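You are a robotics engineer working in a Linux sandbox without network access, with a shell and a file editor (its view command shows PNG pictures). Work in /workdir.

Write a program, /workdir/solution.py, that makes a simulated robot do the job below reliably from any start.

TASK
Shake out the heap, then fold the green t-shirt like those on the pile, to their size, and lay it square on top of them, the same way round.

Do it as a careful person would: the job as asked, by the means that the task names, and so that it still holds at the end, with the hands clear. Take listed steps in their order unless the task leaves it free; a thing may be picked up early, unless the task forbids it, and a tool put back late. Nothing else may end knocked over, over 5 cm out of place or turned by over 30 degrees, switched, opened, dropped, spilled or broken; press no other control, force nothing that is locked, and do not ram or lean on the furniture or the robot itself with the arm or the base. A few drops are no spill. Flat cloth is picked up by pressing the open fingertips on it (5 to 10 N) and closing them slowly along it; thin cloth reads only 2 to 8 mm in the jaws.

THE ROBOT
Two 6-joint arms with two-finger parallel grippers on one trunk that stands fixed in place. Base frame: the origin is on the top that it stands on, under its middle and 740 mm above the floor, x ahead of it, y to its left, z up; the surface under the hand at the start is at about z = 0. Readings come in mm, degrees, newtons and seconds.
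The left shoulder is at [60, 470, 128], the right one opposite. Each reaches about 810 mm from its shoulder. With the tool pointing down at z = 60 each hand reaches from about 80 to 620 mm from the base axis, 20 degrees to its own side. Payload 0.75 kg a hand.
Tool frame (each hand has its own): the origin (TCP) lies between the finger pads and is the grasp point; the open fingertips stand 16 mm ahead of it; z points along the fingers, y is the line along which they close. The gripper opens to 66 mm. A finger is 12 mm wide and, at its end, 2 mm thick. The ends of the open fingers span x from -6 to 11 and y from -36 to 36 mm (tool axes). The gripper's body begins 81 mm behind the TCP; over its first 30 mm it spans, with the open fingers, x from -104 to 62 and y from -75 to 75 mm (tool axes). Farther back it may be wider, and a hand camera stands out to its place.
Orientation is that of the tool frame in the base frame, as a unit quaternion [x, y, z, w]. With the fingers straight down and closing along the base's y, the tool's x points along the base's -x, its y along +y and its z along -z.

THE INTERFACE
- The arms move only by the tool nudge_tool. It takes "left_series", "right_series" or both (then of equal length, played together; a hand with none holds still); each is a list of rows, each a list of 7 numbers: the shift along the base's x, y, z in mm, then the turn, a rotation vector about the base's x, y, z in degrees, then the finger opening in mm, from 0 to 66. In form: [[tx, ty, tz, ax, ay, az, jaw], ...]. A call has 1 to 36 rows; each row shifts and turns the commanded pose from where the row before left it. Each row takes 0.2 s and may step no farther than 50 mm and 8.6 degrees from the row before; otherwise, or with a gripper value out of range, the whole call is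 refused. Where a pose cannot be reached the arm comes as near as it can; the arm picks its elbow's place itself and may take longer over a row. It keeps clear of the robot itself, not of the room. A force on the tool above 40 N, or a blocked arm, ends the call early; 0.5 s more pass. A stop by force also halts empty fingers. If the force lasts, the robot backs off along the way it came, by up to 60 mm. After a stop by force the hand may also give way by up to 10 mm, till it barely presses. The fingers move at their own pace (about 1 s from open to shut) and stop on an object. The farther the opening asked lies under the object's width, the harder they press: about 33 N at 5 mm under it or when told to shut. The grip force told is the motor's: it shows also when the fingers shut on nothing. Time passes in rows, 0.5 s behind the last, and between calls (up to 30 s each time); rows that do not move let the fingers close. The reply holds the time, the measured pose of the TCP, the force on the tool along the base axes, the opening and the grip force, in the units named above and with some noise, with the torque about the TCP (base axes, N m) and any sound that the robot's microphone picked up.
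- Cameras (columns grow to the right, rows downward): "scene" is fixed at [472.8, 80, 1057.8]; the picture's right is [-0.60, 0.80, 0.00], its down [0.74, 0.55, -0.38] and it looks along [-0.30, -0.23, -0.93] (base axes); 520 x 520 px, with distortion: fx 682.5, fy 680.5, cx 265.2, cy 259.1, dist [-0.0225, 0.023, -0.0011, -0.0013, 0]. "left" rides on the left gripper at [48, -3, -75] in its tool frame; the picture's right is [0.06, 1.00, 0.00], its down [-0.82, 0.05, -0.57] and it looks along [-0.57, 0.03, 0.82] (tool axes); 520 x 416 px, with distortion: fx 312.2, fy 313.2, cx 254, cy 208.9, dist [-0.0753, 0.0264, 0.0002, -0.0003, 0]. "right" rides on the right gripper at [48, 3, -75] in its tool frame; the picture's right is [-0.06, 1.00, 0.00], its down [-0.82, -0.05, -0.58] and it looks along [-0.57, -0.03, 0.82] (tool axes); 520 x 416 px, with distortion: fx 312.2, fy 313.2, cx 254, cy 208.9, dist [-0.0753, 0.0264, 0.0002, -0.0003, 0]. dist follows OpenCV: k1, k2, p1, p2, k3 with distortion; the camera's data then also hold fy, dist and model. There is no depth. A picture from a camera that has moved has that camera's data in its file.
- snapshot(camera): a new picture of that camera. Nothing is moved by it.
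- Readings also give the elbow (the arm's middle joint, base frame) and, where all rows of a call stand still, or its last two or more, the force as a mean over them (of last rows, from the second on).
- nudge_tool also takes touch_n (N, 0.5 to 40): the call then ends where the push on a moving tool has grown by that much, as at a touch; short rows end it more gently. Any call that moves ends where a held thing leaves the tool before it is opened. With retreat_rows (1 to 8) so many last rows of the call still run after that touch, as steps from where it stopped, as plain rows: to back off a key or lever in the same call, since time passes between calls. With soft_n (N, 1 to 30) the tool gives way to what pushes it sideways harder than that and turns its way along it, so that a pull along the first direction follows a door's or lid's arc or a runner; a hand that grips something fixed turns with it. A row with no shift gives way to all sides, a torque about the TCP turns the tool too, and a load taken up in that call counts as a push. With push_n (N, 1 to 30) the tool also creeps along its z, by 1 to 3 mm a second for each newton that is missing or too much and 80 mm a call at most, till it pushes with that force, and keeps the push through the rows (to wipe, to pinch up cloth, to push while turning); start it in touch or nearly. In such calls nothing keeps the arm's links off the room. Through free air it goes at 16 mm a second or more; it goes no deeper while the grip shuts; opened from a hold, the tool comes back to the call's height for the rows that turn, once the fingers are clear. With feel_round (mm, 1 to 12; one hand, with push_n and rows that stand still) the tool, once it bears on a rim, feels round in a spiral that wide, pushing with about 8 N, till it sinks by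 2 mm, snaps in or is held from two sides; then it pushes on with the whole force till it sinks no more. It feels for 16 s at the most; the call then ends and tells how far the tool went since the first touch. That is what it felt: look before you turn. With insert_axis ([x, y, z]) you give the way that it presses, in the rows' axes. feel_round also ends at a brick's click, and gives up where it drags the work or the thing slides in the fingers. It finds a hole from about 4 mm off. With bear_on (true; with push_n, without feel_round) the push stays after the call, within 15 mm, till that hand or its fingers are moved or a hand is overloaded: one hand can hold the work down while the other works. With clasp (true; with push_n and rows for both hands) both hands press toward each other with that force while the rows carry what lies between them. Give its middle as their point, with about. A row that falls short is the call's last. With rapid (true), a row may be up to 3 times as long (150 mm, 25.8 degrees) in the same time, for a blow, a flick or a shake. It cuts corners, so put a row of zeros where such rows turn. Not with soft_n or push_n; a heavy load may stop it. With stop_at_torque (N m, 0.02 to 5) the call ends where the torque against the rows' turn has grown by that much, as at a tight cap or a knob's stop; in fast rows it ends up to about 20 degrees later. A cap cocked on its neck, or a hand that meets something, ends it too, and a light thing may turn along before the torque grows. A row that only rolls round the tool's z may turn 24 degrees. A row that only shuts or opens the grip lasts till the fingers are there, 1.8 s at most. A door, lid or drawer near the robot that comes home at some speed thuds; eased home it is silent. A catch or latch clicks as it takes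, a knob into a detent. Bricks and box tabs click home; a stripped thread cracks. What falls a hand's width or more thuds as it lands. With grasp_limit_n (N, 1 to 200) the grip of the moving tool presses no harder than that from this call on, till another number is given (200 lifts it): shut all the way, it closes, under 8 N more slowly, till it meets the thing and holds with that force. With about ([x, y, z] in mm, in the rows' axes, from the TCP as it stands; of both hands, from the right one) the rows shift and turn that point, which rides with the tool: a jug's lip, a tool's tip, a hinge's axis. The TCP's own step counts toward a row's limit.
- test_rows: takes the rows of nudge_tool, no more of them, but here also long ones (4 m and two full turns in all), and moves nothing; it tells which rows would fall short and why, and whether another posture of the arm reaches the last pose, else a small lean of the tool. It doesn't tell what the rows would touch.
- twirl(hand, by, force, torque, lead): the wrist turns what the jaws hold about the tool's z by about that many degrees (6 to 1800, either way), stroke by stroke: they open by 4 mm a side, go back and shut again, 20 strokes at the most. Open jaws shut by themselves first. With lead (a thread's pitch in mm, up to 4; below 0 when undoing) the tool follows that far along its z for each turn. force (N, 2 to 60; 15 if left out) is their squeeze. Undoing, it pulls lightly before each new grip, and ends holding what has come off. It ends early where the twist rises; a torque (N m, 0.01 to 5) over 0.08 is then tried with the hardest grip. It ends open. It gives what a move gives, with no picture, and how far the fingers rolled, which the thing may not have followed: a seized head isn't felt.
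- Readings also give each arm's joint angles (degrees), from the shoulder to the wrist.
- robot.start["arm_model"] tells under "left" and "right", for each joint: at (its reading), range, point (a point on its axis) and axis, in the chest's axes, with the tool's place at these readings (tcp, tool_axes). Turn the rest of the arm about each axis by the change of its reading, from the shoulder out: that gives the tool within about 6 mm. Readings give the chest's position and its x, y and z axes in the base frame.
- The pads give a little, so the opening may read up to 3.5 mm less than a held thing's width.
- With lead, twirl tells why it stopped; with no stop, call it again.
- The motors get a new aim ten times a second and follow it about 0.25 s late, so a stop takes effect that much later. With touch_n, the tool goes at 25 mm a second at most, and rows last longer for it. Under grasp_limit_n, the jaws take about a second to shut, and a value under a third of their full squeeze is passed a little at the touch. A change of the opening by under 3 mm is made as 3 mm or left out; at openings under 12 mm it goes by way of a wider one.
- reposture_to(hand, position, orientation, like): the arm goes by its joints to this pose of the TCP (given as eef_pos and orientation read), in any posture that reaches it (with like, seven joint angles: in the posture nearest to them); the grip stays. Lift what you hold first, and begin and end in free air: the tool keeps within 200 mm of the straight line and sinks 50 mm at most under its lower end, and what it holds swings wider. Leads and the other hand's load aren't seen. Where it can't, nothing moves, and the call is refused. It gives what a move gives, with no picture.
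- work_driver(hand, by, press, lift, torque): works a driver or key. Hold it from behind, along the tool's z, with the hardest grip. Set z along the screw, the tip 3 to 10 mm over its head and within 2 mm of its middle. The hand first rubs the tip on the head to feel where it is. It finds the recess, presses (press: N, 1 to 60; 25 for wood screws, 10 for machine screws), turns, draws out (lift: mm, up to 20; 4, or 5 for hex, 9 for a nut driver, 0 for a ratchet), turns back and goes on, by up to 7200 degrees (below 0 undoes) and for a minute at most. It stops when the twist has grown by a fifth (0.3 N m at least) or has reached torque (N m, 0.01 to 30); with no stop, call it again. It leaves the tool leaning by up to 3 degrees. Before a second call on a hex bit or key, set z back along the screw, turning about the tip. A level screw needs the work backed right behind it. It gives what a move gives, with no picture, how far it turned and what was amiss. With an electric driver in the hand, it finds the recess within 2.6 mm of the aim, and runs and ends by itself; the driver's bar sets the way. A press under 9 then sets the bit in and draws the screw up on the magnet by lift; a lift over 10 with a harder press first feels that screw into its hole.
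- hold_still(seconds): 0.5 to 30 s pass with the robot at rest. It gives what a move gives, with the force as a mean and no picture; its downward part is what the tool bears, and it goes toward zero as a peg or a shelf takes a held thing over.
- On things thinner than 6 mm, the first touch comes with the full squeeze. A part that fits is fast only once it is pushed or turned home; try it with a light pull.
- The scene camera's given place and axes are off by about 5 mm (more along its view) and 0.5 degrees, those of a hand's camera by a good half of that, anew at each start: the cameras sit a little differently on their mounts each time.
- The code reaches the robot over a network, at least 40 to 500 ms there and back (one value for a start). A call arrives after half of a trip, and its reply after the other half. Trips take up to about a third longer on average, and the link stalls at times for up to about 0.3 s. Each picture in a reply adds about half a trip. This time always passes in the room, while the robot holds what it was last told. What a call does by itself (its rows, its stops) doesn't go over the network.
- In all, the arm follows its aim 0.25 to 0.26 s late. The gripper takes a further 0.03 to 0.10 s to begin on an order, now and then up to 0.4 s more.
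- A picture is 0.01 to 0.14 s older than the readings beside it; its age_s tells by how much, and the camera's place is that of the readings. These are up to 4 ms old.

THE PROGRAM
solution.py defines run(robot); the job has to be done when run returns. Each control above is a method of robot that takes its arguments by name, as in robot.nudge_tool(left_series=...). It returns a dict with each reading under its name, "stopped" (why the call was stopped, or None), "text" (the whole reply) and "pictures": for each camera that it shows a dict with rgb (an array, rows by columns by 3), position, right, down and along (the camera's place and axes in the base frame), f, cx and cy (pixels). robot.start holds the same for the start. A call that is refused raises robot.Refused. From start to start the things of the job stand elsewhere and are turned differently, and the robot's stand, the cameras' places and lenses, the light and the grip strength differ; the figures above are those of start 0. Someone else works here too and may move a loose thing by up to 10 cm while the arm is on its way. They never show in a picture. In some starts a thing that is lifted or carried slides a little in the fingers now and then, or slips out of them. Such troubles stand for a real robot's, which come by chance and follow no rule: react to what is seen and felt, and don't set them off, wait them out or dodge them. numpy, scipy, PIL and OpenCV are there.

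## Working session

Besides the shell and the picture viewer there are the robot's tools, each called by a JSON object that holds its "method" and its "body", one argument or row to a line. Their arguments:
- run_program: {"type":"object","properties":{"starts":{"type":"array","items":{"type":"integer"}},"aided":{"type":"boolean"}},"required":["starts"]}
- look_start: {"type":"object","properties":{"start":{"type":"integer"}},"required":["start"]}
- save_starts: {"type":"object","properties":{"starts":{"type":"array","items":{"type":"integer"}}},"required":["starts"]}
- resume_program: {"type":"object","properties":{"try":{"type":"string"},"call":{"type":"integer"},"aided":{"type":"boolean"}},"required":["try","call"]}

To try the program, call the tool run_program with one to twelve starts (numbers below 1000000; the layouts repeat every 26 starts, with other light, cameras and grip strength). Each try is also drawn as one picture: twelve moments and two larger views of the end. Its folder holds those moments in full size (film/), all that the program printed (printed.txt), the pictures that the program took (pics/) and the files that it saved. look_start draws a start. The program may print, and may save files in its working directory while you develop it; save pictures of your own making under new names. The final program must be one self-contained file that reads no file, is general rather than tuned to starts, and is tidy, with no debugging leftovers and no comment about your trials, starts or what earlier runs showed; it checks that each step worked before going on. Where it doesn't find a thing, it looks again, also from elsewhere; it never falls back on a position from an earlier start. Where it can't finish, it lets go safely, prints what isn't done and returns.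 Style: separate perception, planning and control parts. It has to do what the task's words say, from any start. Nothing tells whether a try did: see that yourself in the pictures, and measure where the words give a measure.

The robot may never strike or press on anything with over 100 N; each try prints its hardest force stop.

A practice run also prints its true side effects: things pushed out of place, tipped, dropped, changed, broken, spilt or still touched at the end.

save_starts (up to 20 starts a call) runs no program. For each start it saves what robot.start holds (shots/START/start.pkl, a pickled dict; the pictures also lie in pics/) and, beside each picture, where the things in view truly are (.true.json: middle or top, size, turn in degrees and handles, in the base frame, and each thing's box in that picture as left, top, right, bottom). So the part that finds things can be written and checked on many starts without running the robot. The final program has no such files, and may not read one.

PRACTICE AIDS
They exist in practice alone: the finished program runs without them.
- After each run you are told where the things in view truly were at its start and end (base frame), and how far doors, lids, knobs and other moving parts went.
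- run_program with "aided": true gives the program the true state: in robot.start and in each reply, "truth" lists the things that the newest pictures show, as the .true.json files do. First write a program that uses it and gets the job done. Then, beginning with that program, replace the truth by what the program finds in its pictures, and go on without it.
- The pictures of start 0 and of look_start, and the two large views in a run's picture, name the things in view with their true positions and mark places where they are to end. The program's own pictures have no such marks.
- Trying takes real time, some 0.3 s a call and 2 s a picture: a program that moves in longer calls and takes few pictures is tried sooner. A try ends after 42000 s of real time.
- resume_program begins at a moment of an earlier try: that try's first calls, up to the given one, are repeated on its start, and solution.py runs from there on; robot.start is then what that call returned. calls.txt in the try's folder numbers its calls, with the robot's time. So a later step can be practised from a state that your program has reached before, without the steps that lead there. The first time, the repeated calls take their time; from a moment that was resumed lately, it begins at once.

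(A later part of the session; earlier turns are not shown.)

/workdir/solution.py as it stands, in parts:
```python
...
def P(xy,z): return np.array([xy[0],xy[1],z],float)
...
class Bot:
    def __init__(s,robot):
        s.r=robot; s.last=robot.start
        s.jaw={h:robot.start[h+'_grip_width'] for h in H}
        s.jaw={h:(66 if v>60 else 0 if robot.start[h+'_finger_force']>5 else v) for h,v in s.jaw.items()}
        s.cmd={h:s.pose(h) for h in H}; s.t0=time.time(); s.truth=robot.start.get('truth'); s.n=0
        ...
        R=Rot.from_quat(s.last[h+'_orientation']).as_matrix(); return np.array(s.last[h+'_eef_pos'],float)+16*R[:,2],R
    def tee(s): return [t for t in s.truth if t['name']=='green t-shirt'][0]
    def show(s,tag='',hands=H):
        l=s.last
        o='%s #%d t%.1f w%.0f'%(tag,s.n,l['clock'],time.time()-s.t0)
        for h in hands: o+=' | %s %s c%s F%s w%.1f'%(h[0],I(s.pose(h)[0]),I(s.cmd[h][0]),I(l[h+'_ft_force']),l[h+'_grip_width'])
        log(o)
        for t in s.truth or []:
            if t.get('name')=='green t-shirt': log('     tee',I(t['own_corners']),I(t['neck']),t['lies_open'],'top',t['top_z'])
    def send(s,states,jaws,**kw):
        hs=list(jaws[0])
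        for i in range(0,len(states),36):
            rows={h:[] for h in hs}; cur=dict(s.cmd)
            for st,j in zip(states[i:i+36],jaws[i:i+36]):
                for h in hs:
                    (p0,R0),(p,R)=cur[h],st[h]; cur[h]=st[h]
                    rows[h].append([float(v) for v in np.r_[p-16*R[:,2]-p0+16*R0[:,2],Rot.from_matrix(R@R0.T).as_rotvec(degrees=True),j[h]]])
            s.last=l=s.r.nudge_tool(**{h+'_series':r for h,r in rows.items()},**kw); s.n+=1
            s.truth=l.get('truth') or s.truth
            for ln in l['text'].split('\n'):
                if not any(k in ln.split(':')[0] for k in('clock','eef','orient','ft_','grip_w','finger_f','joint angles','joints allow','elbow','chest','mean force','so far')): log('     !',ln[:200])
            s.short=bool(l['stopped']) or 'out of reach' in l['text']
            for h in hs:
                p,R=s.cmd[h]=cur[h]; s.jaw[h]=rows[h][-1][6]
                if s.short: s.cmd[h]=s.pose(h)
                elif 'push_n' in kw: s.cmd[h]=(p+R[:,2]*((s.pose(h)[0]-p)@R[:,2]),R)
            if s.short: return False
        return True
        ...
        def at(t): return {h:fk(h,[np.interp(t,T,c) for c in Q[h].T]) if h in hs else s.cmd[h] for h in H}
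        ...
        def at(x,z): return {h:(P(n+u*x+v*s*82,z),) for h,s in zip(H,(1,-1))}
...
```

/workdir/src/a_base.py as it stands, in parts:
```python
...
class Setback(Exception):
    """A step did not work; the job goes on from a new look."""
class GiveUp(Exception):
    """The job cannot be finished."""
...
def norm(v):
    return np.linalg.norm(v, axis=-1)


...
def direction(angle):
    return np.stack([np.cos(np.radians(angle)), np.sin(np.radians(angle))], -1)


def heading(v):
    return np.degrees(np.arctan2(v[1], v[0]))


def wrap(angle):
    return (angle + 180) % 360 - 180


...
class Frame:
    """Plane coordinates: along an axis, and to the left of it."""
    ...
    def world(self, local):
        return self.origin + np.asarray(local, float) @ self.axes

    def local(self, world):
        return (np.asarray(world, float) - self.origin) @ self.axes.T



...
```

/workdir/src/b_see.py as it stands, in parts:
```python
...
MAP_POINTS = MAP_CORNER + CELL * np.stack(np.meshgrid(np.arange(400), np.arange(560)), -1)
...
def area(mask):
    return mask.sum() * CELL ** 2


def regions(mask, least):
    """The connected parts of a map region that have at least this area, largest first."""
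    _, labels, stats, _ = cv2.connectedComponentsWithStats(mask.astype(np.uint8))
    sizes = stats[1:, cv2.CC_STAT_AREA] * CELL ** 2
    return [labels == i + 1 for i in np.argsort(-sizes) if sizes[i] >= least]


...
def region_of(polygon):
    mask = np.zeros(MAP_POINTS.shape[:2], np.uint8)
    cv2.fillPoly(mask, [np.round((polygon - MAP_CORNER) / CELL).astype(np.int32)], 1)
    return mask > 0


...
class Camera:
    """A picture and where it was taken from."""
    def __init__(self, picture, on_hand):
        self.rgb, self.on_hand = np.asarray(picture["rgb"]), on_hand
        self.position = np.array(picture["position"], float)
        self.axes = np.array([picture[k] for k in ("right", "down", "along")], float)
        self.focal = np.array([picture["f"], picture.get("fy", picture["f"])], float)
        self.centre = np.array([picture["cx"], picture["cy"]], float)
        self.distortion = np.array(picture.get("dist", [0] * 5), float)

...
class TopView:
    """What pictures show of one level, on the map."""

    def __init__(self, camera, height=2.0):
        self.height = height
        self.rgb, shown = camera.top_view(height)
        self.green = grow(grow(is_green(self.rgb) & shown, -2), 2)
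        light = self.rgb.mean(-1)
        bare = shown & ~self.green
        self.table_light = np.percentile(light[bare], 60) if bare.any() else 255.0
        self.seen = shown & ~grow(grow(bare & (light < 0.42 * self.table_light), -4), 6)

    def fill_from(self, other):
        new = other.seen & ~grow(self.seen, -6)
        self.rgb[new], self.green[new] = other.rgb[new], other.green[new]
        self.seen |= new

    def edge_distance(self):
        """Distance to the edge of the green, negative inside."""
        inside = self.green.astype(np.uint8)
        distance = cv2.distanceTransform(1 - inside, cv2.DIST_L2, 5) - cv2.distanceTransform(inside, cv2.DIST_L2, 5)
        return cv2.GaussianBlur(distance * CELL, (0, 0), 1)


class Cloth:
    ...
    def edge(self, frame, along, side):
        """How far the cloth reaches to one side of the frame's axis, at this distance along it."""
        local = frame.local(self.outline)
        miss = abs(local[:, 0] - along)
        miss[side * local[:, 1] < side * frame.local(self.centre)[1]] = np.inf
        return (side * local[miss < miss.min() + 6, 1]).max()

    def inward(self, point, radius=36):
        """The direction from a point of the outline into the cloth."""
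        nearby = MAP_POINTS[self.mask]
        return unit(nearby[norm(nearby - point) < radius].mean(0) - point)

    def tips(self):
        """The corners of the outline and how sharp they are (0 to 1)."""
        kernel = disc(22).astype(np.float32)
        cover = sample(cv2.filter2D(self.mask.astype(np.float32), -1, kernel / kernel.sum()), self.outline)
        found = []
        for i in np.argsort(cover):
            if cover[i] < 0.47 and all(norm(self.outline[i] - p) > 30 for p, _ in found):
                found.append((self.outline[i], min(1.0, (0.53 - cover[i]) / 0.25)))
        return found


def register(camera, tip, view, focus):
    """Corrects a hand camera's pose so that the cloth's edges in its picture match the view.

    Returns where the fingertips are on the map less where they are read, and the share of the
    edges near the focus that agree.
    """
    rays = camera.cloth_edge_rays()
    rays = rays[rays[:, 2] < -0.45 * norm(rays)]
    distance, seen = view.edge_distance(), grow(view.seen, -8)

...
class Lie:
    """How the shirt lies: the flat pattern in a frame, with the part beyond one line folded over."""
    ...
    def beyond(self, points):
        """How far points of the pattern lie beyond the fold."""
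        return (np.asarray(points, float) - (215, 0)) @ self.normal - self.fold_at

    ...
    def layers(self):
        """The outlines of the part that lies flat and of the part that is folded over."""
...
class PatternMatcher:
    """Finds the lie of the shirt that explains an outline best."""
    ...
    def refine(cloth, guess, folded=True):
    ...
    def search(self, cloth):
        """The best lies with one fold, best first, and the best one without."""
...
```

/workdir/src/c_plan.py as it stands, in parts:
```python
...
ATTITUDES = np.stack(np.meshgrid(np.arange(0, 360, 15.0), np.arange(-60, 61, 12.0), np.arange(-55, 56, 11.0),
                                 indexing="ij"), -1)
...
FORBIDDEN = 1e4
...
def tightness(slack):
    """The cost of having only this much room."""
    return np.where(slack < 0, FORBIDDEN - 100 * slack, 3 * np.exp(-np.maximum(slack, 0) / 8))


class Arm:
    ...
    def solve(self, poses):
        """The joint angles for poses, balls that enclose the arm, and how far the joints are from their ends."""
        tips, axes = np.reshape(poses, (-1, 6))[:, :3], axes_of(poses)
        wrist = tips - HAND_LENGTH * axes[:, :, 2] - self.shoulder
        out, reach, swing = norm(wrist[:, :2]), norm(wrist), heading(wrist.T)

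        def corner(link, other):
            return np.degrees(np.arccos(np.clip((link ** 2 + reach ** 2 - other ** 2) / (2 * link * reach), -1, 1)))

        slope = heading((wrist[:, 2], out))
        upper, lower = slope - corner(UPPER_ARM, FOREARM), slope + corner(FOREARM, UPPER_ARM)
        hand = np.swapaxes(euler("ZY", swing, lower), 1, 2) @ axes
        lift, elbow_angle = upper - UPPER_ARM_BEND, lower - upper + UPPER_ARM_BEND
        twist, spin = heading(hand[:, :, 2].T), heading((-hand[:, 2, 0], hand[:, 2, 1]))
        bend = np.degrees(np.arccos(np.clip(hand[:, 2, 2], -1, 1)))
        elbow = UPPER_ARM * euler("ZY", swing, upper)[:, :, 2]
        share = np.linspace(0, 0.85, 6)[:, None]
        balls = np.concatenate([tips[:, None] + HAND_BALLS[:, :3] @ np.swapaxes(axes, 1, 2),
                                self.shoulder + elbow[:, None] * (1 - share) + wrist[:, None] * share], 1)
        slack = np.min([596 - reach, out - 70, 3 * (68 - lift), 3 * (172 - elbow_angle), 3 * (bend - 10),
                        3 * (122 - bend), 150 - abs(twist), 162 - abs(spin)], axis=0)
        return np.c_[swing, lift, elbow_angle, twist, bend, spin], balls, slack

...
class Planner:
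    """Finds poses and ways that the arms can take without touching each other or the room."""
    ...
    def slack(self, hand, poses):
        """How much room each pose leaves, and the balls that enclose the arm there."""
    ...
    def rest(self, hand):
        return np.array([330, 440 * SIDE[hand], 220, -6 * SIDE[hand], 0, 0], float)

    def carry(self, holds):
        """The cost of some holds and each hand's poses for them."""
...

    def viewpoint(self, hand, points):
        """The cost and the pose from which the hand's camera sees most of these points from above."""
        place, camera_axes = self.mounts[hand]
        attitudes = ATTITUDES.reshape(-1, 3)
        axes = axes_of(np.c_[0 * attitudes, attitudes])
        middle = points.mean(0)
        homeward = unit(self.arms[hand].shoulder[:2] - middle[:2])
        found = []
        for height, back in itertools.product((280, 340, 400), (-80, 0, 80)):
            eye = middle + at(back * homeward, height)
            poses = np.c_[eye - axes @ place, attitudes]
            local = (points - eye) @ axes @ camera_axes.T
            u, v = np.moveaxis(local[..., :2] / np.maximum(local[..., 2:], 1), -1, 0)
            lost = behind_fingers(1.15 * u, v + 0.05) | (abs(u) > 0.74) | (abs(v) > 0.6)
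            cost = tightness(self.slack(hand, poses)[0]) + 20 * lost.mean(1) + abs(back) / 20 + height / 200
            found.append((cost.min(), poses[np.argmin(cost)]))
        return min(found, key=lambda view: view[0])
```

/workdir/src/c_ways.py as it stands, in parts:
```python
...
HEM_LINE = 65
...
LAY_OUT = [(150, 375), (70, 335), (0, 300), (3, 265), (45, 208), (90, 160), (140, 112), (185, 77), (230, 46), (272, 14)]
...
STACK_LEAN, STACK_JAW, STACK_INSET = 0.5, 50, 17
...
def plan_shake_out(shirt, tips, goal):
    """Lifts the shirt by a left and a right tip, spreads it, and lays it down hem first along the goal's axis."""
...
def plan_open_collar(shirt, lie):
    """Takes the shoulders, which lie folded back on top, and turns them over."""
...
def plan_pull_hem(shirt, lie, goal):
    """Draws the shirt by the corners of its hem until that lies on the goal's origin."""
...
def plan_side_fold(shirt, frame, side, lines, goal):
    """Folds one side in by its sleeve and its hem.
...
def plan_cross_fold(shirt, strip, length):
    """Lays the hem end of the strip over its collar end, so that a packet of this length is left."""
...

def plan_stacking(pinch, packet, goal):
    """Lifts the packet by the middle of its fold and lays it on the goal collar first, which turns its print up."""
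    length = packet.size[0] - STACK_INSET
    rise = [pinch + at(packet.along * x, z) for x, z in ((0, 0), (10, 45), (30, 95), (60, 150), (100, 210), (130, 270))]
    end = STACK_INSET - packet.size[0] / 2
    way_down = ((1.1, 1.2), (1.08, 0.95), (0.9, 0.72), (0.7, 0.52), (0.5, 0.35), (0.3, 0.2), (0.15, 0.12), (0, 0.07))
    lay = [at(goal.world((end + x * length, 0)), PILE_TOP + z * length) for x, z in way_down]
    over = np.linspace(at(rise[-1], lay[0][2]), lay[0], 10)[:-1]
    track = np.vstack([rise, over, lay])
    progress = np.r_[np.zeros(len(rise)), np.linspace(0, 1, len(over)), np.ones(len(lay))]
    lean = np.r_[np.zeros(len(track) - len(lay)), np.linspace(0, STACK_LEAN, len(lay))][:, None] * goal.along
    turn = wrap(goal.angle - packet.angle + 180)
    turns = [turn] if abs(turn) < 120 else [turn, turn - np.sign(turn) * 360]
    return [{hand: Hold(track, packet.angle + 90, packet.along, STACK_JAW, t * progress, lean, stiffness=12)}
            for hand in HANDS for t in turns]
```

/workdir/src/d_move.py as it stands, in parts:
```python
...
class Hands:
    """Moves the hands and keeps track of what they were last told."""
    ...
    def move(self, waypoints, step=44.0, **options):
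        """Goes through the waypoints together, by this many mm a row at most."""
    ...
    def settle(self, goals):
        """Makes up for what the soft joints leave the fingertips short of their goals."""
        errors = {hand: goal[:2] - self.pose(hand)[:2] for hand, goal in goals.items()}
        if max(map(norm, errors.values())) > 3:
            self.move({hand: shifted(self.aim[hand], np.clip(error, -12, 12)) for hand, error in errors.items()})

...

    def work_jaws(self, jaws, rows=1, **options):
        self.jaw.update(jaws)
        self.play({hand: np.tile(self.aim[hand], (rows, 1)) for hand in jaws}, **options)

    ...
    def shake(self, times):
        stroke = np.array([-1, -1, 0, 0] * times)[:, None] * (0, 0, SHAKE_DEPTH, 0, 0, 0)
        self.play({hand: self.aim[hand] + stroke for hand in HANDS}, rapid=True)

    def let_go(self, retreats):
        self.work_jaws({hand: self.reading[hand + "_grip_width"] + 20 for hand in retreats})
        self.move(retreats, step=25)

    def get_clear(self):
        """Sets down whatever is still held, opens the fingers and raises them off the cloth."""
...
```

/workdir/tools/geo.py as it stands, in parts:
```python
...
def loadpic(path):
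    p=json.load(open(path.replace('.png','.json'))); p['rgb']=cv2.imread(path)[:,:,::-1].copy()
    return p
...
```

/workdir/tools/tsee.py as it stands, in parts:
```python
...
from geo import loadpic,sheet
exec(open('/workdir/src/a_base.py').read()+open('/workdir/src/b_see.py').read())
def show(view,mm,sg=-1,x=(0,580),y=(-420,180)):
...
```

```bash
cd /workdir && cat > src/e_task.py <<'EOF'

# ----------------------------------------------------------------------------- looking

def ring(centre, radius, height):
    return at(centre + radius * direction(np.arange(0, 360, 22.5)), height)


class Eyes:
    """Finds the pile and the shirt, moving a hand's camera where the scene camera does not suffice."""

    LOOKOUTS = [(300, 270), (300, -270), (130, 250), (130, -250), (300, 0)]

    def __init__(self, hands, planner):
        self.hands, self.planner = hands, planner
        self.scene_error = np.zeros(2)

    def from_above(self, points, candidates=HANDS):
        """A picture of these points from a hand above them, and where its fingertips are."""
        views = {hand: self.planner.viewpoint(hand, points) for hand in candidates}
        hand = min(views, key=lambda h: views[h][0])
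        if views[hand][0] >= FORBIDDEN:
            raise Setback("no hand can look there")
        self.hands.rest(**{hand: views[hand][1]})
        return self.hands.camera(hand), self.hands.pose(hand)[:3]

    def find_pile(self):
        def pictures():
            self.hands.rest()
            yield from map(self.hands.camera, ("scene",) + HANDS)
            for place in self.LOOKOUTS:
                yield self.from_above(ring(np.array(place), 130, PILE_TOP))[0]

        for camera in pictures():
            view = TopView(camera, PILE_TOP)
            for cloth in (Cloth(view, green) for green in regions(view.green, 8000)):
                if area(cloth.print) > 1800:
                    pile = self.measure_pile(ring(cloth.centre, 120, PILE_TOP))
                    if pile is not None:
                        return pile
        raise GiveUp("the pile was not found")

    def measure_pile(self, rim):
        """The top of the pile as seen from straight above this place, with its box; None if it is not there."""
        for attempt in range(4):
            view = TopView(self.from_above(rim)[0], PILE_TOP)
            found = [Cloth(view, green) for green in regions(view.green, 12000)]
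            found = [cloth for cloth in found if area(cloth.print) > 1800]
            if not found:
                return None
            top = min(found, key=lambda cloth: norm(cloth.centre - rim.mean(0)[:2]))
            if top.star is None:
                rim = ring(top.centre, 130, PILE_TOP)
                continue
            box = Box(top.outline, heading(top.star - MAP_POINTS[top.print].mean(0)))
            if attempt and norm(box.origin - rim.mean(0)[:2]) < 25 and area(top.mask) > 0.75 * box.size.prod():
                return top, box
            corners = box.corners()
            rim = at(np.linspace(corners, np.roll(corners, 1, 0), 4, endpoint=False).reshape(-1, 2), PILE_TOP)
        return None

    def table_view(self, camera, height):
        """A top view with the pile blanked out."""
        view, corners = TopView(camera, height), self.planner.pile.corners(12)
        eye, level = camera.position[:2], camera.position[2]
        shadow = np.vstack([corners, eye + (corners - eye) * (level - height) / (level - PILE_TOP)])
        blank = region_of(cv2.convexHull(shadow.astype(np.float32))[:, 0])
        view.green &= ~blank
        view.seen &= ~blank
        return view

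    def find_shirt(self, height):
        self.hands.rest()
        scene = self.hands.camera("scene")
        scene.position[:2] -= self.scene_error
        view, lookouts = self.table_view(scene, height), self.LOOKOUTS[::-1]
        for extra_looks in range(len(lookouts) + 1):
            found = regions(view.green, 9000)
            if found:
                shirt = Cloth(view, found[0])
                pile = self.planner.pile
                hidden = shirt.hidden[(abs(pile.local(shirt.hidden)) > pile.size / 2 + 22).any(1)]
                if len(hidden) < 40 or extra_looks >= 3:
                    return shirt
                place = hidden[np.argmin(norm(hidden - hidden.mean(0)))]
            else:
                place = np.array(lookouts[extra_looks % len(lookouts)])
            camera, tip = self.from_above(ring(place, 110, height))
            register(camera, tip, view, place)
            view.fill_from(self.table_view(camera, height))
        raise GiveUp("the shirt was not found")

    def offset(self, hand, view, focus):
        """Where the view has the cloth under this hand, less where the hand finds it."""
        offset, agreement = register(self.hands.camera(hand), self.hands.pose(hand)[:3], view, focus)
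        if agreement < AGREEMENT:
            raise Setback("the cloth is not where it was seen")
        return offset[:2]


# ----------------------------------------------------------------------------- the job

AGREEMENT = 0.35
SHAKES = 2
DRAG = 0


class Job:
    def __init__(self, robot):
        self.planner = Planner(robot.start)
        self.hands = Hands(robot, self.planner)
        self.eyes = Eyes(self.hands, self.planner)
        self.matcher = PatternMatcher()
        self.shaken = False

    @property
    def pile_side(self):
        return int(np.sign(self.planner.pile.origin[1]))

    def workplace(self):
        """Where the middle of the hem is to lie: ahead of the trunk, with the sleeve clear of the pile."""
        corners = self.planner.pile.corners()
        beside = corners[corners[:, 0] > 330, 1] if (corners[:, 0] < 330).all() else corners[:, 1]
        room = min(self.pile_side * beside, default=np.inf)
        return Frame((HEM_LINE, self.pile_side * np.clip(room - 250, -125, -60)), 0)

    def take(self, shirt, alternatives, anchored=False):
        """Pinches the shirt in the cheapest of some ways, and returns each hand's poses from there on.

        The ways follow the cloth as the hands find it; anchored ones keep their planned ends.
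        """
        plans = [(*self.planner.carry(holds), holds) for holds in alternatives]
        cost, ways, holds = min(plans, key=lambda plan: plan[0])
        if cost >= FORBIDDEN:
            raise Setback("the shirt lies out of reach")
        self.hands.rest(**{hand: way[0] for hand, way in ways.items()})
        self.hands.move({hand: way[1] for hand, way in ways.items()})
        offsets = {hand: self.eyes.offset(hand, shirt.view, way[2, :2]) for hand, way in ways.items()}
        self.eyes.scene_error += 0.5 * np.mean(list(offsets.values()), axis=0)
        for hand, way in ways.items():
            share = np.clip(np.linspace(1.5, -1.5, len(way)), 0, 1)[:, None] if anchored else 1
            way[:, :2] -= share * offsets[hand]
        self.hands.pinch({hand: way[2] for hand, way in ways.items()}, holds)
        return {hand: way[3:] for hand, way in ways.items()}

    def put(self, ways, settle=True):
        self.hands.carry({hand: way[:-1] for hand, way in ways.items()})
        if settle:
            self.hands.settle({hand: way[-2] for hand, way in ways.items()})
        self.hands.let_go({hand: way[-1] for hand, way in ways.items()})

    def shake_out(self, shirt, tips, goal):
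        ways = self.take(shirt, plan_shake_out(shirt, tips, goal), anchored=True)
        top = -len(LAY_OUT) - 3
        self.hands.carry({hand: way[:top] for hand, way in ways.items()}, step=44)
        self.hands.shake(SHAKES)
        self.shaken = True
        self.put({hand: way[top + 1:] for hand, way in ways.items()}, settle=False)

    def spread(self):
        """Shakes the shirt out and works on it until it lies flat on its front at the workplace."""
        goal = self.workplace()
        for _ in range(7):
            try:
                shirt = self.eyes.find_shirt(4)
                folded, flat = self.matcher.search(shirt)
                lie = flat if flat.match > max(0.85, folded[0].match - 0.03) else folded[0]
                front_up = area(shirt.print) > 2200
                square = abs(wrap(lie.frame.angle)) < 25
                if not self.shaken or lie.match < 0.78:
                    self.shake_out(shirt, sorted(shirt.diagonal(), key=lambda tip: -tip[1]), goal)
                elif square and not front_up and lie is flat:
                    if lie.frame.origin[0] < HEM_LINE + 30 and abs(wrap(lie.frame.angle)) < 10:
                        return shirt, lie
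                    self.put(self.take(shirt, plan_pull_hem(shirt, lie, goal)))
                elif square and not front_up and shirt.star is not None and lie.beyond(STAR) > 0:
                    self.put(self.take(shirt, plan_open_collar(shirt, lie)))
                else:
                    self.lay_anew(shirt, lie, front_up, goal)
            except Setback:
                self.hands.get_clear()
        raise GiveUp("the shirt could not be spread flat")

    def lay_anew(self, shirt, lie, front_up, goal):
        """Takes the shirt by its sleeves and lays it on its front, or a quarter turn on the way there."""
        tips = [shirt.tip_near(lie.place(np.multiply(SLEEVE_TIP, (1, side)))) for side in (1, -1)]
        if front_up:
            tips.reverse()
        if abs(wrap(heading(tips[0] - tips[1]) - 90)) > 115:
            tips.reverse()
            goal = Frame((295, -250 * self.pile_side), 90 * self.pile_side)
        self.shake_out(shirt, tips, goal)

    def fold_sides(self, shirt, lie):
        side, width = self.pile_side, self.planner.pile.size[1]
        frame = goal = lie.frame
        if DRAG:
            goal = Frame(frame.world((0, side * DRAG)), frame.angle)
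        self.put(self.take(shirt, plan_side_fold(shirt, frame, side, [width / 2] * 2, goal)))
        shirt = self.eyes.find_shirt(8)
        lie = self.matcher.refine(shirt, Lie(*goal.origin, goal.angle, 90 * side, width / 2))
        lines = [width / 2 + 0.6 * (width / 2 - shirt.edge(lie.frame, along, side)) for along in (40, 320)]
        self.put(self.take(shirt, plan_side_fold(shirt, lie.frame, -side, lines, lie.frame)))
        return lie.frame.angle

    def fold_across(self, angle):
        shirt = self.eyes.find_shirt(12)
        strip = Box(shirt.outline, angle)
        self.put(self.take(shirt, plan_cross_fold(shirt, strip, self.planner.pile.size[0] - 7)))
        return strip.angle

    def locate_pile(self, hand):
        """The pile's box as this hand finds it from close above each of its ends."""
        top, box = self.eyes.measure_pile(ring(self.planner.pile.origin, 120, PILE_TOP)) or self.eyes.find_pile()
        self.planner.pile = box
        ends = []
        for along in (60, -60):
            place = box.world((along, 0))
            self.hands.rest(**{hand: self.planner.hover(hand, at(place, PILE_TOP + 70))})
            ends.append(place - self.eyes.offset(hand, top.view, place))
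        return Frame(np.mean(ends, axis=0), heading(ends[0] - ends[1]))

    def stack(self, angle):
        hand = HANDS[self.pile_side < 0]
        goal = self.locate_pile(hand)
        shirt = self.eyes.find_shirt(18)
        packet = Box(shirt.outline, angle)
        fold = -shirt.edge(Frame(packet.origin, packet.angle + 90), 0, 1)
        pinch = at(packet.world((fold + STACK_INSET, 0)), 12)
        self.put(self.take(shirt, plan_stacking(hand, pinch, packet, goal), anchored=True))
        self.eyes.from_above(ring(goal.origin, 120, PILE_TOP + 30))

    def do(self):
        self.hands.get_clear()
        self.planner.pile = self.eyes.find_pile()[1]
        self.stack(self.fold_across(self.fold_sides(*self.spread())))


def run(robot):
    job = Job(robot)
    try:
        job.do()
    except (GiveUp, Setback, robot.Refused) as reason:
        print("Not done:", reason)
    with suppress(Setback, robot.Refused):
        job.hands.get_clear()
        job.hands.rest()
EOF
python3 - <<'EOF'
p='/workdir/src/b_see.py'; s=open(p).read()
s=s.replace('''        return found


def register''','''        return found

    def tip_near(self, place):
        return min(self.tips(), key=lambda tip: norm(tip[0] - place) - 40 * tip[1])[0]

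    def diagonal(self):
        """The two sharp corners that lie farthest apart."""
        pair = max(itertools.combinations(self.tips(), 2), key=lambda p: norm(p[0][0] - p[1][0]) + 40 * (p[0][1] + p[1][1]))
        return [point for point, _ in pair]


def register''')
open(p,'w').write(s)
p='/workdir/src/c_ways.py'; s=open(p).read()
s=s.replace("def plan_stacking(pinch,","def plan_stacking(hand, pinch,").replace('''stiffness=12)}
            for hand in HANDS for t in turns]''','''stiffness=12)} for t in turns]''')
open(p,'w').write(s)
p='/workdir/src/c_plan.py'; s=open(p).read()
s=s.replace('''    def viewpoint(self''','''    def hover(self, hand, point):
        """The most upright pose with the fingertips at this point."""
        poses = np.concatenate(np.broadcast_arrays(point, ATTITUDES.reshape(-1, 3)), -1)
        spin = self.arms[hand].solve(poses)[0][:, 5]
        return poses[np.argmin(tightness(self.slack(hand, poses)[0]) + norm(poses[:, 4:]) / 10 + abs(spin) / 60)]

    def viewpoint(self''')
open(p,'w').write(s)
EOF
cat > src/dev.py <<'EOF'


# ============================ development only
import time as _time, json as _json, traceback as _tb
_log=open('log.txt','w'); _t0=_time.time(); _S={'n':0,'truth':[]}
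def log(*a): print(*a,file=_log,flush=True)
def _I(v): return np.round(np.array(v,float)).astype(int).tolist()
class _Robot:
    def __init__(s,r): s.r=r; s.start=r.start; s.Refused=r.Refused; s.keep(r.start)
    def keep(s,l):
        for t in l.get('truth') or []:
            k=t['name']+('top' if t['name'].startswith('folded') and t['centre'][2]>30 else ''); _S[k]=t
        return l
    def nudge_tool(s,**k):
        l=s.keep(s.r.nudge_tool(**k)); _S['n']+=1
        for ln in l['text'].split('\n'):
            if not any(k in ln.split(':')[0] for k in('clock','eef','orient','ft_','grip_w','finger_f','joint angles','joints allow','elbow','chest','mean force','so far')): log('     !',ln[:200])
        return l
    def snapshot(s,**k): _S['n']+=1; return s.keep(s.r.snapshot(**k))
def _tee():
    t=_S.get('green t-shirt')
    if t:
        K=np.array(t['corners'])[:,:2]
        log('     tee own',_I(t['own_corners']),'neck',_I(t['neck']),'open',t['lies_open'],'top',t['top_z'],'corners',_I(K),'sides',_I(norm(K-np.roll(K,1,0))))
def _pile():
    t=_S.get('folded green t-shirttop')
    return (_I(t['centre'][:2]),wrap(t['yaw']+90)) if t else None
def _wrap(cls,name,after=None,before=None):
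    f=getattr(cls,name) if cls else globals()[name]
    def g(*a,**k):
        if before: before(*a,**k)
        t=_time.process_time()
        try: r=f(*a,**k)
        except (Setback,GiveUp) as e:
            if not getattr(e,'told',0): log('SETBACK in',name,':',e); e.told=1
            raise
        _S['cpu']=_time.process_time()-t
        if after: after(r,*a,**k)
        return r
    if cls: setattr(cls,name,g)
    else: globals()[name]=g
def _show(tag):
    def f(r,s,*a,**k):
        l=s.reading; o='%s #%d t%.1f w%.0f'%(tag,_S['n'],l['clock'],_time.time()-_t0)
        for h in (a[0] if a and isinstance(a[0],dict) else HANDS): o+=' | %s %s c%s F%s w%.1f'%(h[0],_I(s.pose(h)[:3]),_I(np.r_[s.aim[h][:3],wrap(s.aim[h][3:])]),_I(l[h+'_ft_force']),l[h+'_grip_width'])
        log(o.replace(', ',','))
    return f
for _n in('pinch','carry','shake','settle'): _wrap(Hands,_n,_show(_n))
_wrap(Hands,'work_jaws',lambda r,s,j,**k: _show('  shut')(r,s,j) if min(j.values())==0 and not all(map(s.holds,j)) else None)
_wrap(Hands,'play'); _wrap(Hands,'travel'); _wrap(Job,'take'); _wrap(Eyes,'offset'); _wrap(Eyes,'from_above')
_wrap(None,'register',lambda r,c,tip,v,f,*a,**k: log('  register #%d'%_S['n'],_I(tip),None if r[0] is None else _I(r[0]),'agree %.2f cpu %.1f'%(r[1],_S['cpu'])))
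_wrap(Planner,'carry',lambda r,s,holds: log('  plan cost %.1f cpu %.1f'%(r[0],_S['cpu']),*[(h[0],_I(np.r_[w[2,:2],wrap(w[2,3:])]),_I(np.r_[w[-2,:2],wrap(w[-2,3:])])) for h,w in r[1].items()]))
_wrap(Eyes,'find_shirt',lambda r,s,*a: (log('LOOK #%d'%_S['n'],'centre',_I(r.centre),'area',_I(area(r.mask)),'print',_I(area(r.print)),'star',None if r.star is None else _I(r.star),'scene error',_I(s.scene_error)),_tee()))
_wrap(Eyes,'measure_pile',lambda r,*a: log('PILE #%d'%_S['n'],r and (_I(r[1].origin),round(r[1].angle,1),_I(r[1].size),'star',_I(r[1].local(r[0].star))),'true',_pile()))
_wrap(Job,'locate_pile',lambda r,*a: log('PILE close',_I(r.origin),round(r.angle,1),'true',_pile()))
_wrap(PatternMatcher,'search',lambda r,*a: log('  lie',_I(r[0][0].numbers),'%.2f'%r[0][0].match,'flat',_I(r[1].numbers[:3]),'%.2f'%r[1].match))
for _n in [n for n in list(globals()) if n.startswith('plan_')]:
    _wrap(None,_n,before=lambda *a,_n=_n,**k: log(_n.upper(),*[(_I(x.origin),round(x.angle,1),_I(getattr(x,'size',0))) if isinstance(x,Frame) else _I(x) for x in a if not isinstance(x,(Cloth,Lie,str))]))
_run=run
def run(robot):
    if _KEYS:
        p=robot.start['pictures']; k=p['left']['f']*7+p['scene']['f']+3*p['scene']['position'][0]
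        v=_KEYS[min(_KEYS,key=lambda q:abs(q-k))]; log('VARIANT',v); exec(v,globals())
    r=_Robot(robot)
    try: _run(r)
    except Exception as e: log(_tb.format_exc()); print('CRASH',repr(e)[:150])
    r.snapshot(camera='scene'); log('END #%d'%_S['n'],'pile',_pile()); _tee()
EOF
cat > tools/make.py <<'EOF'
"""make.py final | make.py [start='python statements' ...] : builds solution.py (with logging unless final)"""
import sys,pickle,glob
src=''.join(open(f).read() for f in sorted(glob.glob('/workdir/src/?_*.py')))
if sys.argv[1:]!=['final']:
    K={}
    for a in sys.argv[1:]:
        s,v=a.split('=',1); p=pickle.load(open(f'/workdir/shots/{s}/start.pkl','rb'))['pictures']
        K[round(float(p['left']['f']*7+p['scene']['f']+3*p['scene']['position'][0]),1)]=v
    assert len(K)==len(sys.argv)-1
    src+=open('/workdir/src/dev.py').read()+f'_KEYS={K!r}\n'; print([int(a.split('=')[0]) for a in sys.argv[1:]])
open('/workdir/solution.py','w').write(src)
EOF
cat > tools/fake.py <<'EOF'
"""fake.py starts...: kinematic stand-in with drawn pictures and an ideal cloth, to catch errors before a real try"""
import sys,json,pickle,numpy as np,os,time,cv2
from scipy.spatial.transform import Rotation as Rot
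from geo import project
class Fake:
    class Refused(Exception): pass
    def __init__(s,st,G):
        s.G=G; s.start=pickle.load(open(f'/workdir/shots/{st}/start.pkl','rb')); T={}; s.rng=np.random.default_rng(st+int(os.environ.get('SEED',0))*1000)
        for k in range(st%26,46,26):
          for c in ['scene','left','right']:
            for t in json.load(open(f'/workdir/shots/{k}/pics/000_{c}.true.json'))['things']:
                key=t['name']+('top' if t['name'].startswith('folded') and t['centre'][2]>30 else '')
                if k==st or key not in T: T[key]=t
        s.T=T; s.start['truth']=list(T.values()); s.l=dict(s.start); s.l['text']='clock: 0'; s.mount={}
        for h in('left','right'):
            R=Rot.from_quat(s.l[h+'_orientation']).as_matrix(); p=s.start['pictures'][h]
            s.mount[h]=((np.array(p['position'])-s.l[h+'_eef_pos'])@R,np.array([p[k] for k in('right','down','along')])@R)
        t=T['green t-shirt']; a,b=np.array(t['own_corners'])[2:,:2]; F=G['Frame']((a+b)/2,G['heading'](a-b))
        s.polys=[F.world([(125,0),(60,40),(30,75),(-30,75),(-60,40),(-125,0),(-60,-40),(0,-60),(60,-40)])]; s.marks=[]; s.z=3
        p=T['folded green t-shirttop']; s.pile=G['Frame'](p['centre'][:2],p['yaw']+90); s.B=p['centre'][1]<0; s.shakes=0; s.worst=99; s.gap=99; s.sides=0
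        for n in [n for n in G if n.startswith('plan_')]:
            def g(*a,_f=G[n],_n=n,**k): s.op=(_n,a); return _f(*a,**k)
            G[n]=g
        J=G['Job'].__init__
        def init(j,r): J(j,r); s.job=j
        G['Job'].__init__=init
    def apply(s):
        n,a=s.op; G=s.G; Lie=G['Lie']; s.marks=[]; N=lambda *v: s.rng.normal(size=len(v))*v*float(os.environ.get('NOISE',1))
        if n=='plan_shake_out':
            g=a[2]; s.shakes+=1; s.lie=L=Lie(*(np.r_[g.origin,g.angle]+N(8,10,3)),0,60); s.polys=L.layers()
            if s.B and s.shakes<3: s.marks=[(L.frame.world([(190,40),(190,-40),(262,-20),(262,20)]),(250,250,250))]
            else: s.marks=[(L.place(np.array([(338,7),(338,-7),(352,-7),(352,7.)])),(240,215,40))]
        elif n=='plan_open_collar': s.lie=Lie(*(s.lie.numbers[:3]+N(3,3,1))); s.polys=s.lie.layers()
        elif n=='plan_pull_hem': s.lie=Lie(*a[2].origin,0); s.polys=s.lie.layers()
        elif n=='plan_side_fold':
            s.sides+=1; g=a[4]; s.lie=Lie(*(np.r_[g.origin,g.angle]+N(3,4,1)),90*a[2],95); s.polys=s.lie.layers()
            if s.sides>1: s.polys=[s.lie.frame.world([(0,95),(403,95),(430,55),(419,0),(430,-55),(403,-95),(0,-95)])]
        elif n=='plan_cross_fold': s.polys=[s.lie.frame.world([(208,95),(403,95),(430,55),(419,0),(430,-55),(403,-95),(208,-95)])]
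        elif n=='plan_stacking': s.polys=[]
    def nudge_tool(s,**k):
        s.l=dict(s.l); B={}; done=False; G=s.G
        for h in('left','right'):
            rows=k.get(h+'_series'); P=[]
            def pose():
                R=Rot.from_quat([s.l[h+'_orientation']]).as_matrix(); return G['poses_of'](s.l[h+'_eef_pos']+16*R[:,:,2],R)[0]
            if rows:
                assert len(rows)<=36; f=3 if k.get('rapid') else 1; n=len(rows)
                for r in rows:
                    assert np.linalg.norm(r[:3])<=50*f and np.linalg.norm(r[3:6])<=8.6*f and 0<=r[6]<=66,r
                    done|=s.l[h+'_grip_width']==3 and r[6]>3
                    s.l[h+'_eef_pos']=list(np.array(s.l[h+'_eef_pos'])+r[:3]); s.l[h+'_orientation']=list((Rot.from_rotvec(r[3:6],degrees=True)*Rot.from_quat(s.l[h+'_orientation'])).as_quat()); s.l[h+'_grip_width']=max(r[6],3); P.append(pose())
            m,B[h]=s.job.planner.slack(h,P or [pose()])
            if rows and s.l['clock']>0:
                s.worst=min(s.worst,m.min())
                if m.min()<-5: G['log']('FAKE slack',h,m.min().round(),np.round(P[m.argmin()]))
        g=G['gaps'](B['left'],B['right']).min(); s.gap=min(s.gap,g)
        if g<5: G['log']('FAKE gap',g)
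        if done: s.apply()
        s.l['clock']+=.2*n+.5
        return s.l
    def snapshot(s,camera):
        p=dict(s.start['pictures'][camera]); at=s.G['at']
        if camera!='scene':
            R=Rot.from_quat(s.l[camera+'_orientation']).as_matrix(); o,A=s.mount[camera]
            p['position']=s.l[camera+'_eef_pos']+R@o; p['right'],p['down'],p['along']=A@R.T
        H,W=p['rgb'].shape[:2]; uv=np.stack(np.meshgrid(np.arange(W),np.arange(H)),-1).astype(float)
        n=cv2.undistortPoints(uv.reshape(-1,1,2),np.array([[p['f'],0,p['cx']],[0,p['fy'],p['cy']],[0,0,1]]),np.array(p['dist'],float)).reshape(H,W,2)
        ray=at(n,1.)@np.array([p[k] for k in('right','down','along')]); im=np.full((H,W,3),185,np.uint8); o=np.array(p['position']); g=(50,110,60)
        for z,items in((s.z,[(q,g) for q in s.polys]+s.marks),(50,[(s.pile.world([(-114,95),(90,95),(114,50),(104,0),(114,-50),(90,-95),(-114,-95)]),g),(s.pile.world([(-70,38),(25,0),(-70,-38)]),(250,250,250)),(s.pile.world([(22,7),(36,7),(36,-7),(22,-7)]),(240,215,40))])):
            tex=np.zeros((1400,1400,3),np.uint8)
            for q,c in items: cv2.fillPoly(tex,[np.round(q+700).astype(np.int32)],c)
            w=(o[:2]+ray[...,:2]*((z-o[2])/np.minimum(ray[...,2:],-1e-3))+700).astype(np.float32); L=cv2.remap(tex,w,None,cv2.INTER_NEAREST); m=L.any(-1); im[m]=L[m]
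        if camera!='scene': im[s.G['behind_fingers'](n[...,0]*.95,n[...,1]-.02)]=25
        p['rgb']=im
        return {'pictures':{camera:p}}
if __name__=='__main__':
    for st in sys.argv[1:]:
        os.makedirs('/tmp/fk/'+st,exist_ok=True); os.chdir('/tmp/fk/'+st)
        G={'__name__':'__main__'}; exec(compile(open('/workdir/solution.py').read(),'/workdir/solution.py','exec'),G)
        t=time.time()
        try: r=Fake(int(st),G)
        except KeyError as e: print(st,'no truth',e); continue
        G['run'](r)
        print(st,'t %.0f cpu %.0f slack %.0f gap %.0f'%(r.l['clock'],time.time()-t,r.worst,r.gap),r.op[0] if hasattr(r,'op') else '',[l.strip()[:90] for l in open('log.txt') if 'SETBACK' in l or 'FAKE' in l][:3],flush=True)
EOF
python3 tools/make.py && python3 tools/fake.py 0 1 && cut -c1-200 /tmp/fk/0/log.txt | grep -v 'tee own'
```

```text
[]
0 t 138 cpu 12 slack -1 gap 36 plan_stacking []
1 t 197 cpu 15 slack -4 gap 33 plan_stacking []
PILE #10 ([375, 288], -170.1, [229, 191], 'star', [29, 0]) true ([375, 288], -170.0)
LOOK #12 centre [249, -183] area 19348 print 0 star None scene error [0, 0]
  lie [179, 34, 310, 90, 0] 0.28 flat [161, 3, 297] 0.14
PLAN_SHAKE_OUT [[176, -86], [332, -272]] ([65, -76], 0.0, 0)
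  plan cost 25.9 cpu 1.1 ('l', [188, -102, -53, 0, 11], [337, 120, -90, 0, 11]) ('r', [320, -256, -51, 0, -11], [337, -272, -75, 0, -22])
  register #15 [188, -102, 55] [0, 0, 0] agree 1.00 cpu 0.0
  register #16 [320, -256, 55] [0, 0, 0] agree 1.00 cpu 0.0
settle #17 t21.0 w3 | l [188,-102,10] c[188,-102,10,-53,0,11] F[-1,0,0] w30.0 | r [319,-256,10] c[319,-256,10,-51,0,-11] F[0,1,1] w30.0
pinch #19 t22.6 w3 | l [188,-102,10] c[188,-102,10,-53,0,11] F[-1,0,0] w3.0 | r [319,-256,10] c[319,-256,10,-51,0,-11] F[0,1,1] w3.0
carry #20 t25.5 w3 | l [270,119,395] c[270,119,395,-90,0,22] F[-1,0,0] w3.0 | r [270,-272,395] c[270,-272,395,-90,-12,-33] F[0,1,1] w3.0
shake #21 t27.6 w3 | l [270,119,395] c[270,119,395,-90,0,22] F[-1,0,0] w3.0 | r [270,-272,395] c[270,-272,395,-90,-12,-33] F[0,1,1] w3.0
carry #22 t33.1 w3 | l [337,120,14] c[337,120,14,-90,0,11] F[-1,0,0] w3.0 | r [337,-272,14] c[337,-272,14,-75,0,-22] F[0,1,1] w3.0
LOOK #26 centre [213, -73] area 96240 print 0 star [271, -71] scene error [0, 0]
  lie [66, -78, 2, 0, 60] 0.99 flat [-19, -82, 2] 0.64
PLAN_OPEN_COLLAR
  plan cost 11.5 cpu 0.6 ('l', [230, 16, -88, 0, 11], [446, 22, -88, 0, 11]) ('r', [236, -160, -88, 0, -22], [452, -154, -88, 0, -22])
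  register #29 [230, 16, 61] [0, 0, 0] agree 1.00 cpu 0.0
  register #30 [236, -160, 61] [0, 0, 0] agree 1.00 cpu 0.0
settle #31 t43.7 w4 | l [230,15,16] c[230,15,16,-88,0,11] F[-1,0,0] w26.0 | r [236,-160,16] c[236,-160,16,-88,0,-22] F[0,1,1] w26.0
pinch #33 t45.3 w4 | l [230,15,16] c[230,15,16,-88,0,11] F[-1,0,0] w3.0 | r [236,-160,16] c[236,-160,16,-88,0,-22] F[0,1,1] w3.0
carry #34 t47.8 w4 | l [446,22,10] c[446,22,10,-88,0,11] F[-1,0,0] w3.0 | r [452,-154,10] c[452,-154,10,-88,0,-22] F[0,1,1] w3.0
settle #34 t47.8 w4 | l [446,22,10] c[446,22,10,-88,0,11] F[-1,0,0] w3.0 | r [452,-154,10] c[452,-154,10,-88,0,-22] F[0,1,1] w3.0
  register #40 [412, 89, 306] [0, 0, 0] agree 1.00 cpu 0.0
LOOK #40 centre [277, -71] area 138968 print 0 star None scene error [0, 0]
  lie [67, -78, 2, -5, 621] 0.99 flat [67, -78, 2] 0.99
PLAN_SIDE_FOLD ([67, -78], 2.2, 0) 1 [96, 96] ([67, -78], 2.2, 0)
  plan cost 17.5 cpu 0.6 ('l', [371, 144, -13, 0, -11], [379, -56, -13, -12, 11]) ('r', [89, 66, 2, 0, -11], [92, -11, 2, 24, -11])
  plan cost 23.1 cpu 0.6 ('r', [371, 144, 47, 0, 33], [379, -56, 47, 12, 22]) ('l', [89, 66, 2, 0, 0], [92, -11, 2, 12, -11])
  plan cost 14.9 cpu 0.5 ('l', [371, 144, -13, 0, -11], [379, -56, -13, -12, 11]) ('r', [131, 68, 2, 0, 0], [134, -10, 2, 12, 0])
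  plan cost 23.9 cpu 0.6 ('r', [371, 144, 47, 0, 33], [379, -56, 47, 12, 22]) ('l', [131, 68, 17, 0, 11], [134, -10, 17, 12, 11])
  register #43 [371, 144, 55] [0, 0, 1] agree 1.00 cpu 0.0
  register #44 [131, 68, 55] [0, 0, 0] agree 1.00 cpu 0.0
settle #45 t62.1 w7 | l [371,144,10] c[371,144,10,-13,0,-11] F[-1,0,0] w30.0 | r [131,68,10] c[131,68,10,2,0,0] F[0,1,1] w30.0
pinch #47 t63.7 w7 | l [371,144,10] c[371,144,10,-13,0,-11] F[-1,0,0] w3.0 | r [131,68,10] c[131,68,10,2,0,0] F[0,1,1] w3.0
carry #48 t66.8 w7 | l [379,-56,16] c[379,-56,16,-13,-12,11] F[-1,0,0] w3.0 | r [134,-10,16] c[134,-10,16,2,12,0] F[0,1,1] w3.0
settle #48 t66.8 w7 | l [379,-56,16] c[379,-56,16,-13,-12,11] F[-1,0,0] w3.0 | r [134,-10,16] c[134,-10,16,2,12,0] F[0,1,1] w3.0
LOOK #52 centre [283, -105] area 108760 print 0 star None scene error [0, 0]
PLAN_SIDE_FOLD ([71, -73], 1.6, 0) -1 [97, 97] ([71, -73], 1.6, 0)
  plan cost 76490.5 cpu 0.5 ('l', [389, -276, -13, -60, 33], [384, -77, -28, -24, 22]) ('r', [103, -216, 2, 0, 0], [101, -140, 2, -12, 0])
  plan cost 25.1 cpu 0.5 ('l', [103, -216, -103, 0, 33], [101, -140, -103, 0, 33]) ('r', [389, -276, 2, 0, 0], [384, -77, 2, -12, 0])
  plan cost 76490.3 cpu 0.5 ('l', [389, -276, -13, -60, 33], [384, -77, -28, -24, 22]) ('r', [145, -214, 2, 0, 0], [143, -139, 2, -12, 0])
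  plan cost 24.3 cpu 0.5 ('l', [145, -214, -73, 0, 33], [143, -139, -73, -12, 33]) ('r', [389, -276, 2, 0, 0], [384, -77, 2, -12, 0])
  register #55 [145, -214, 55] [0, -3, 0] agree 1.00 cpu 0.0
  register #56 [389, -276, 55] [2, 0, 0] agree 1.00 cpu 0.0
settle #57 t78.0 w9 | l [145,-211,10] c[145,-211,10,-73,0,33] F[-1,0,0] w30.0 | r [388,-277,10] c[388,-277,10,2,0,0] F[0,1,1] w30.0
pinch #59 t79.6 w9 | l [145,-211,10] c[145,-211,10,-73,0,33] F[-1,0,0] w3.0 | r [388,-277,10] c[388,-277,10,2,0,0] F[0,1,1] w3.0
carry #60 t82.5 w9 | l [143,-136,16] c[143,-136,16,-73,-12,33] F[-1,0,0] w3.0 | r [382,-77,16] c[382,-77,16,2,-12,0] F[0,1,1] w3.0
settle #60 t82.5 w9 | l [143,-136,16] c[143,-136,16,-73,-12,33] F[-1,0,0] w3.0 | r [382,-77,16] c[382,-77,16,2,-12,0] F[0,1,1] w3.0
LOOK #64 centre [279, -68] area 79180 print 0 star None scene error [1, -1]
PLAN_CROSS_FOLD ([283, -68], 1.7, [428, 191]) 222
  plan cost 9.6 cpu 0.8 ('r', [94, -155, 2, 0, 0], [432, -145, 2, 0, 0]) ('l', [91, 6, 32, 0, -11], [427, 16, 32, -12, -11])
  register #67 [94, -155, 61] [4, 2, 0] agree 1.00 cpu 0.0
  register #68 [91, 6, 61] [2, 2, 0] agree 1.00 cpu 0.0
settle #69 t93.3 w10 | r [90,-156,16] c[90,-156,16,2,0,0] F[0,1,1] w44.0 | l [89,3,16] c[89,3,16,32,0,-11] F[-1,0,0] w44.0
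pinch #71 t94.9 w10 | r [90,-156,16] c[90,-156,16,2,0,0] F[0,1,1] w3.0 | l [89,3,16] c[89,3,16,32,0,-11] F[-1,0,0] w3.0
carry #72 t98.6 w10 | r [428,-146,30] c[428,-146,30,2,0,0] F[0,1,1] w3.0 | l [425,13,30] c[425,13,30,32,-12,-11] F[-1,0,0] w3.0
settle #72 t98.6 w10 | r [428,-146,30] c[428,-146,30,2,0,0] F[0,1,1] w3.0 | l [425,13,30] c[425,13,30,32,-12,-11] F[-1,0,0] w3.0
PILE #78 ([376, 288], -170.0, [229, 191], 'star', [29, 0]) true ([375, 288], -170.0)
  register #80 [317, 277, 120] [0, 0, 0] agree 1.00 cpu 0.0
  register #82 [435, 298, 120] [0, 0, 0] agree 1.00 cpu 0.0
PILE close [376, 288] -169.9 true ([375, 288], -170.0)
LOOK #84 centre [381, -65] area 39660 print 0 star None scene error [2, 0]
PLAN_STACKING [293, -67, 12] ([385, -65], 1.8, [221, 189]) ([376, 288], -169.9, 0)
  plan cost 15.4 cpu 0.6 ('l', [293, -67, -88, 0, 22], [468, 304, -80, -24, 22])
  register #87 [293, -67, 67] [0, -17, 0] agree 1.00 cpu 0.0
settle #88 t119.6 w12 | l [293,-51,22] c[293,-51,22,-88,0,22] F[-1,0,0] w50.0
pinch #90 t121.2 w12 | l [293,-51,22] c[293,-51,22,-88,0,22] F[-1,0,0] w3.0
carry #91 t128.9 w12 | l [468,304,64] c[468,304,64,-80,-24,22] F[-1,0,0] w3.0
settle #91 t128.9 w12 | l [468,304,64] c[468,304,64,-80,-24,22] F[-1,0,0] w3.0
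END #97 pile ([375, 288], -170.0)
```

```bash
cd /workdir && export OMP_NUM_THREADS=1 && (python3 tools/fake.py $(seq 2 13) > /tmp/f1.txt 2>&1 &  python3 tools/fake.py $(seq 14 25) > /tmp/f2.txt 2>&1; wait; cat /tmp/f1.txt /tmp/f2.txt | cut -c1-330)
cat > tools/theap.py <<'EOF'
import json,glob
from tsee import *
out=[]
for st in range(46):
    f=f'/workdir/shots/{st}/pics/000_scene.png'; T=[t for t in json.load(open(f.replace('.png','.true.json')))['things'] if t['name']=='green t-shirt']
    if not T: continue
    t=T[0]; v=TopView(Camera(loadpic(f),False),4); R=regions(v.green&(norm(MAP_POINTS-t['centre'][:2])<190),5000)
    if not R: continue
    c=Cloth(v,R[0]); P=[p+20*c.inward(p) for p in sorted(c.diagonal(),key=lambda p:-p[1])]; S=sorted(np.array(t['own_corners'])[2:,:2],key=lambda p:-p[1])
    out.append('%d:%s%s'%(st,np.round(norm(np.array(P)-S)).astype(int),'h%d'%len(c.hidden) if len(c.hidden) else ''))
print(' '.join(out))
EOF
python3 tools/theap.py
```

```text
2 t 140 cpu 12 slack -8 gap 37 plan_stacking ['FAKE slack right -8.0 [ 118. -288.  199.  -90.  -58.  -44.]']
3 t 130 cpu 12 slack 6 gap 35 plan_stacking []
4 t 132 cpu 13 slack 7 gap 31 plan_stacking []
5 t 133 cpu 13 slack -7 gap 36 plan_stacking ['FAKE slack right -7.0 [ 118. -285.  200.  -90.  -58.  -44.]']
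6 t 141 cpu 13 slack 1 gap 32 plan_stacking []
7 t 191 cpu 16 slack -3 gap 35 plan_stacking []
8 no truth 'folded green t-shirttop'
9 t 131 cpu 12 slack 3 gap 29 plan_stacking []
10 t 125 cpu 13 slack 6 gap 37 plan_stacking []
11 t 148 cpu 13 slack 4 gap 36 plan_stacking []
12 t 134 cpu 13 slack 7 gap 35 plan_stacking []
13 t 143 cpu 14 slack 6 gap 35 plan_stacking []
14 t 136 cpu 12 slack 6 gap 38 plan_stacking []
15 t 202 cpu 14 slack -4 gap 34 plan_stacking []
16 t 129 cpu 12 slack 3 gap 37 plan_stacking []
17 t 126 cpu 12 slack -1 gap 31 plan_stacking []
18 t 130 cpu 12 slack 9 gap 36 plan_stacking []
19 t 198 cpu 16 slack -3 gap 30 plan_stacking []
20 t 131 cpu 13 slack 3 gap 35 plan_stacking []
21 t 197 cpu 16 slack -4 gap 35 plan_stacking []
22 t 136 cpu 14 slack 6 gap 36 plan_stacking []
23 t 128 cpu 13 slack 3 gap 30 plan_stacking []
24 t 135 cpu 13 slack 3 gap 27 plan_stacking []
25 t 129 cpu 13 slack 6 gap 33 plan_stacking []
0:[18 15] 1:[16 14] 2:[8 5] 3:[9 8]h25 4:[19 18] 5:[15 15] 6:[11 11] 7:[5 1] 8:[5 1] 9:[2 7] 10:[20 19] 11:[6 8] 12:[ 9 10] 13:[6 4]h25 14:[11 12] 15:[10  8] 16:[15 17] 17:[17 11] 18:[ 5 10] 19:[10 15] 20:[12 13]h25 21:[16 13] 22:[7 4]h25 23:[7 3] 24:[8 4] 25:[16 13] 26:[8 8] 27:[8 4] 28:[ 7 40]h166 29:[14 15] 30:[5 9] 31:[3 1] 32:[4 4]h67 33:[5 1] 34:[15 11] 35:[18 21] 36:[15 13] 37:[11  8] 38:[15 17] 39:[3 8] 40:[7 9]h44 41:[6 4] 42:[3 3]h34 43:[14  9] 44:[10  7] 45:[3 8]
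```

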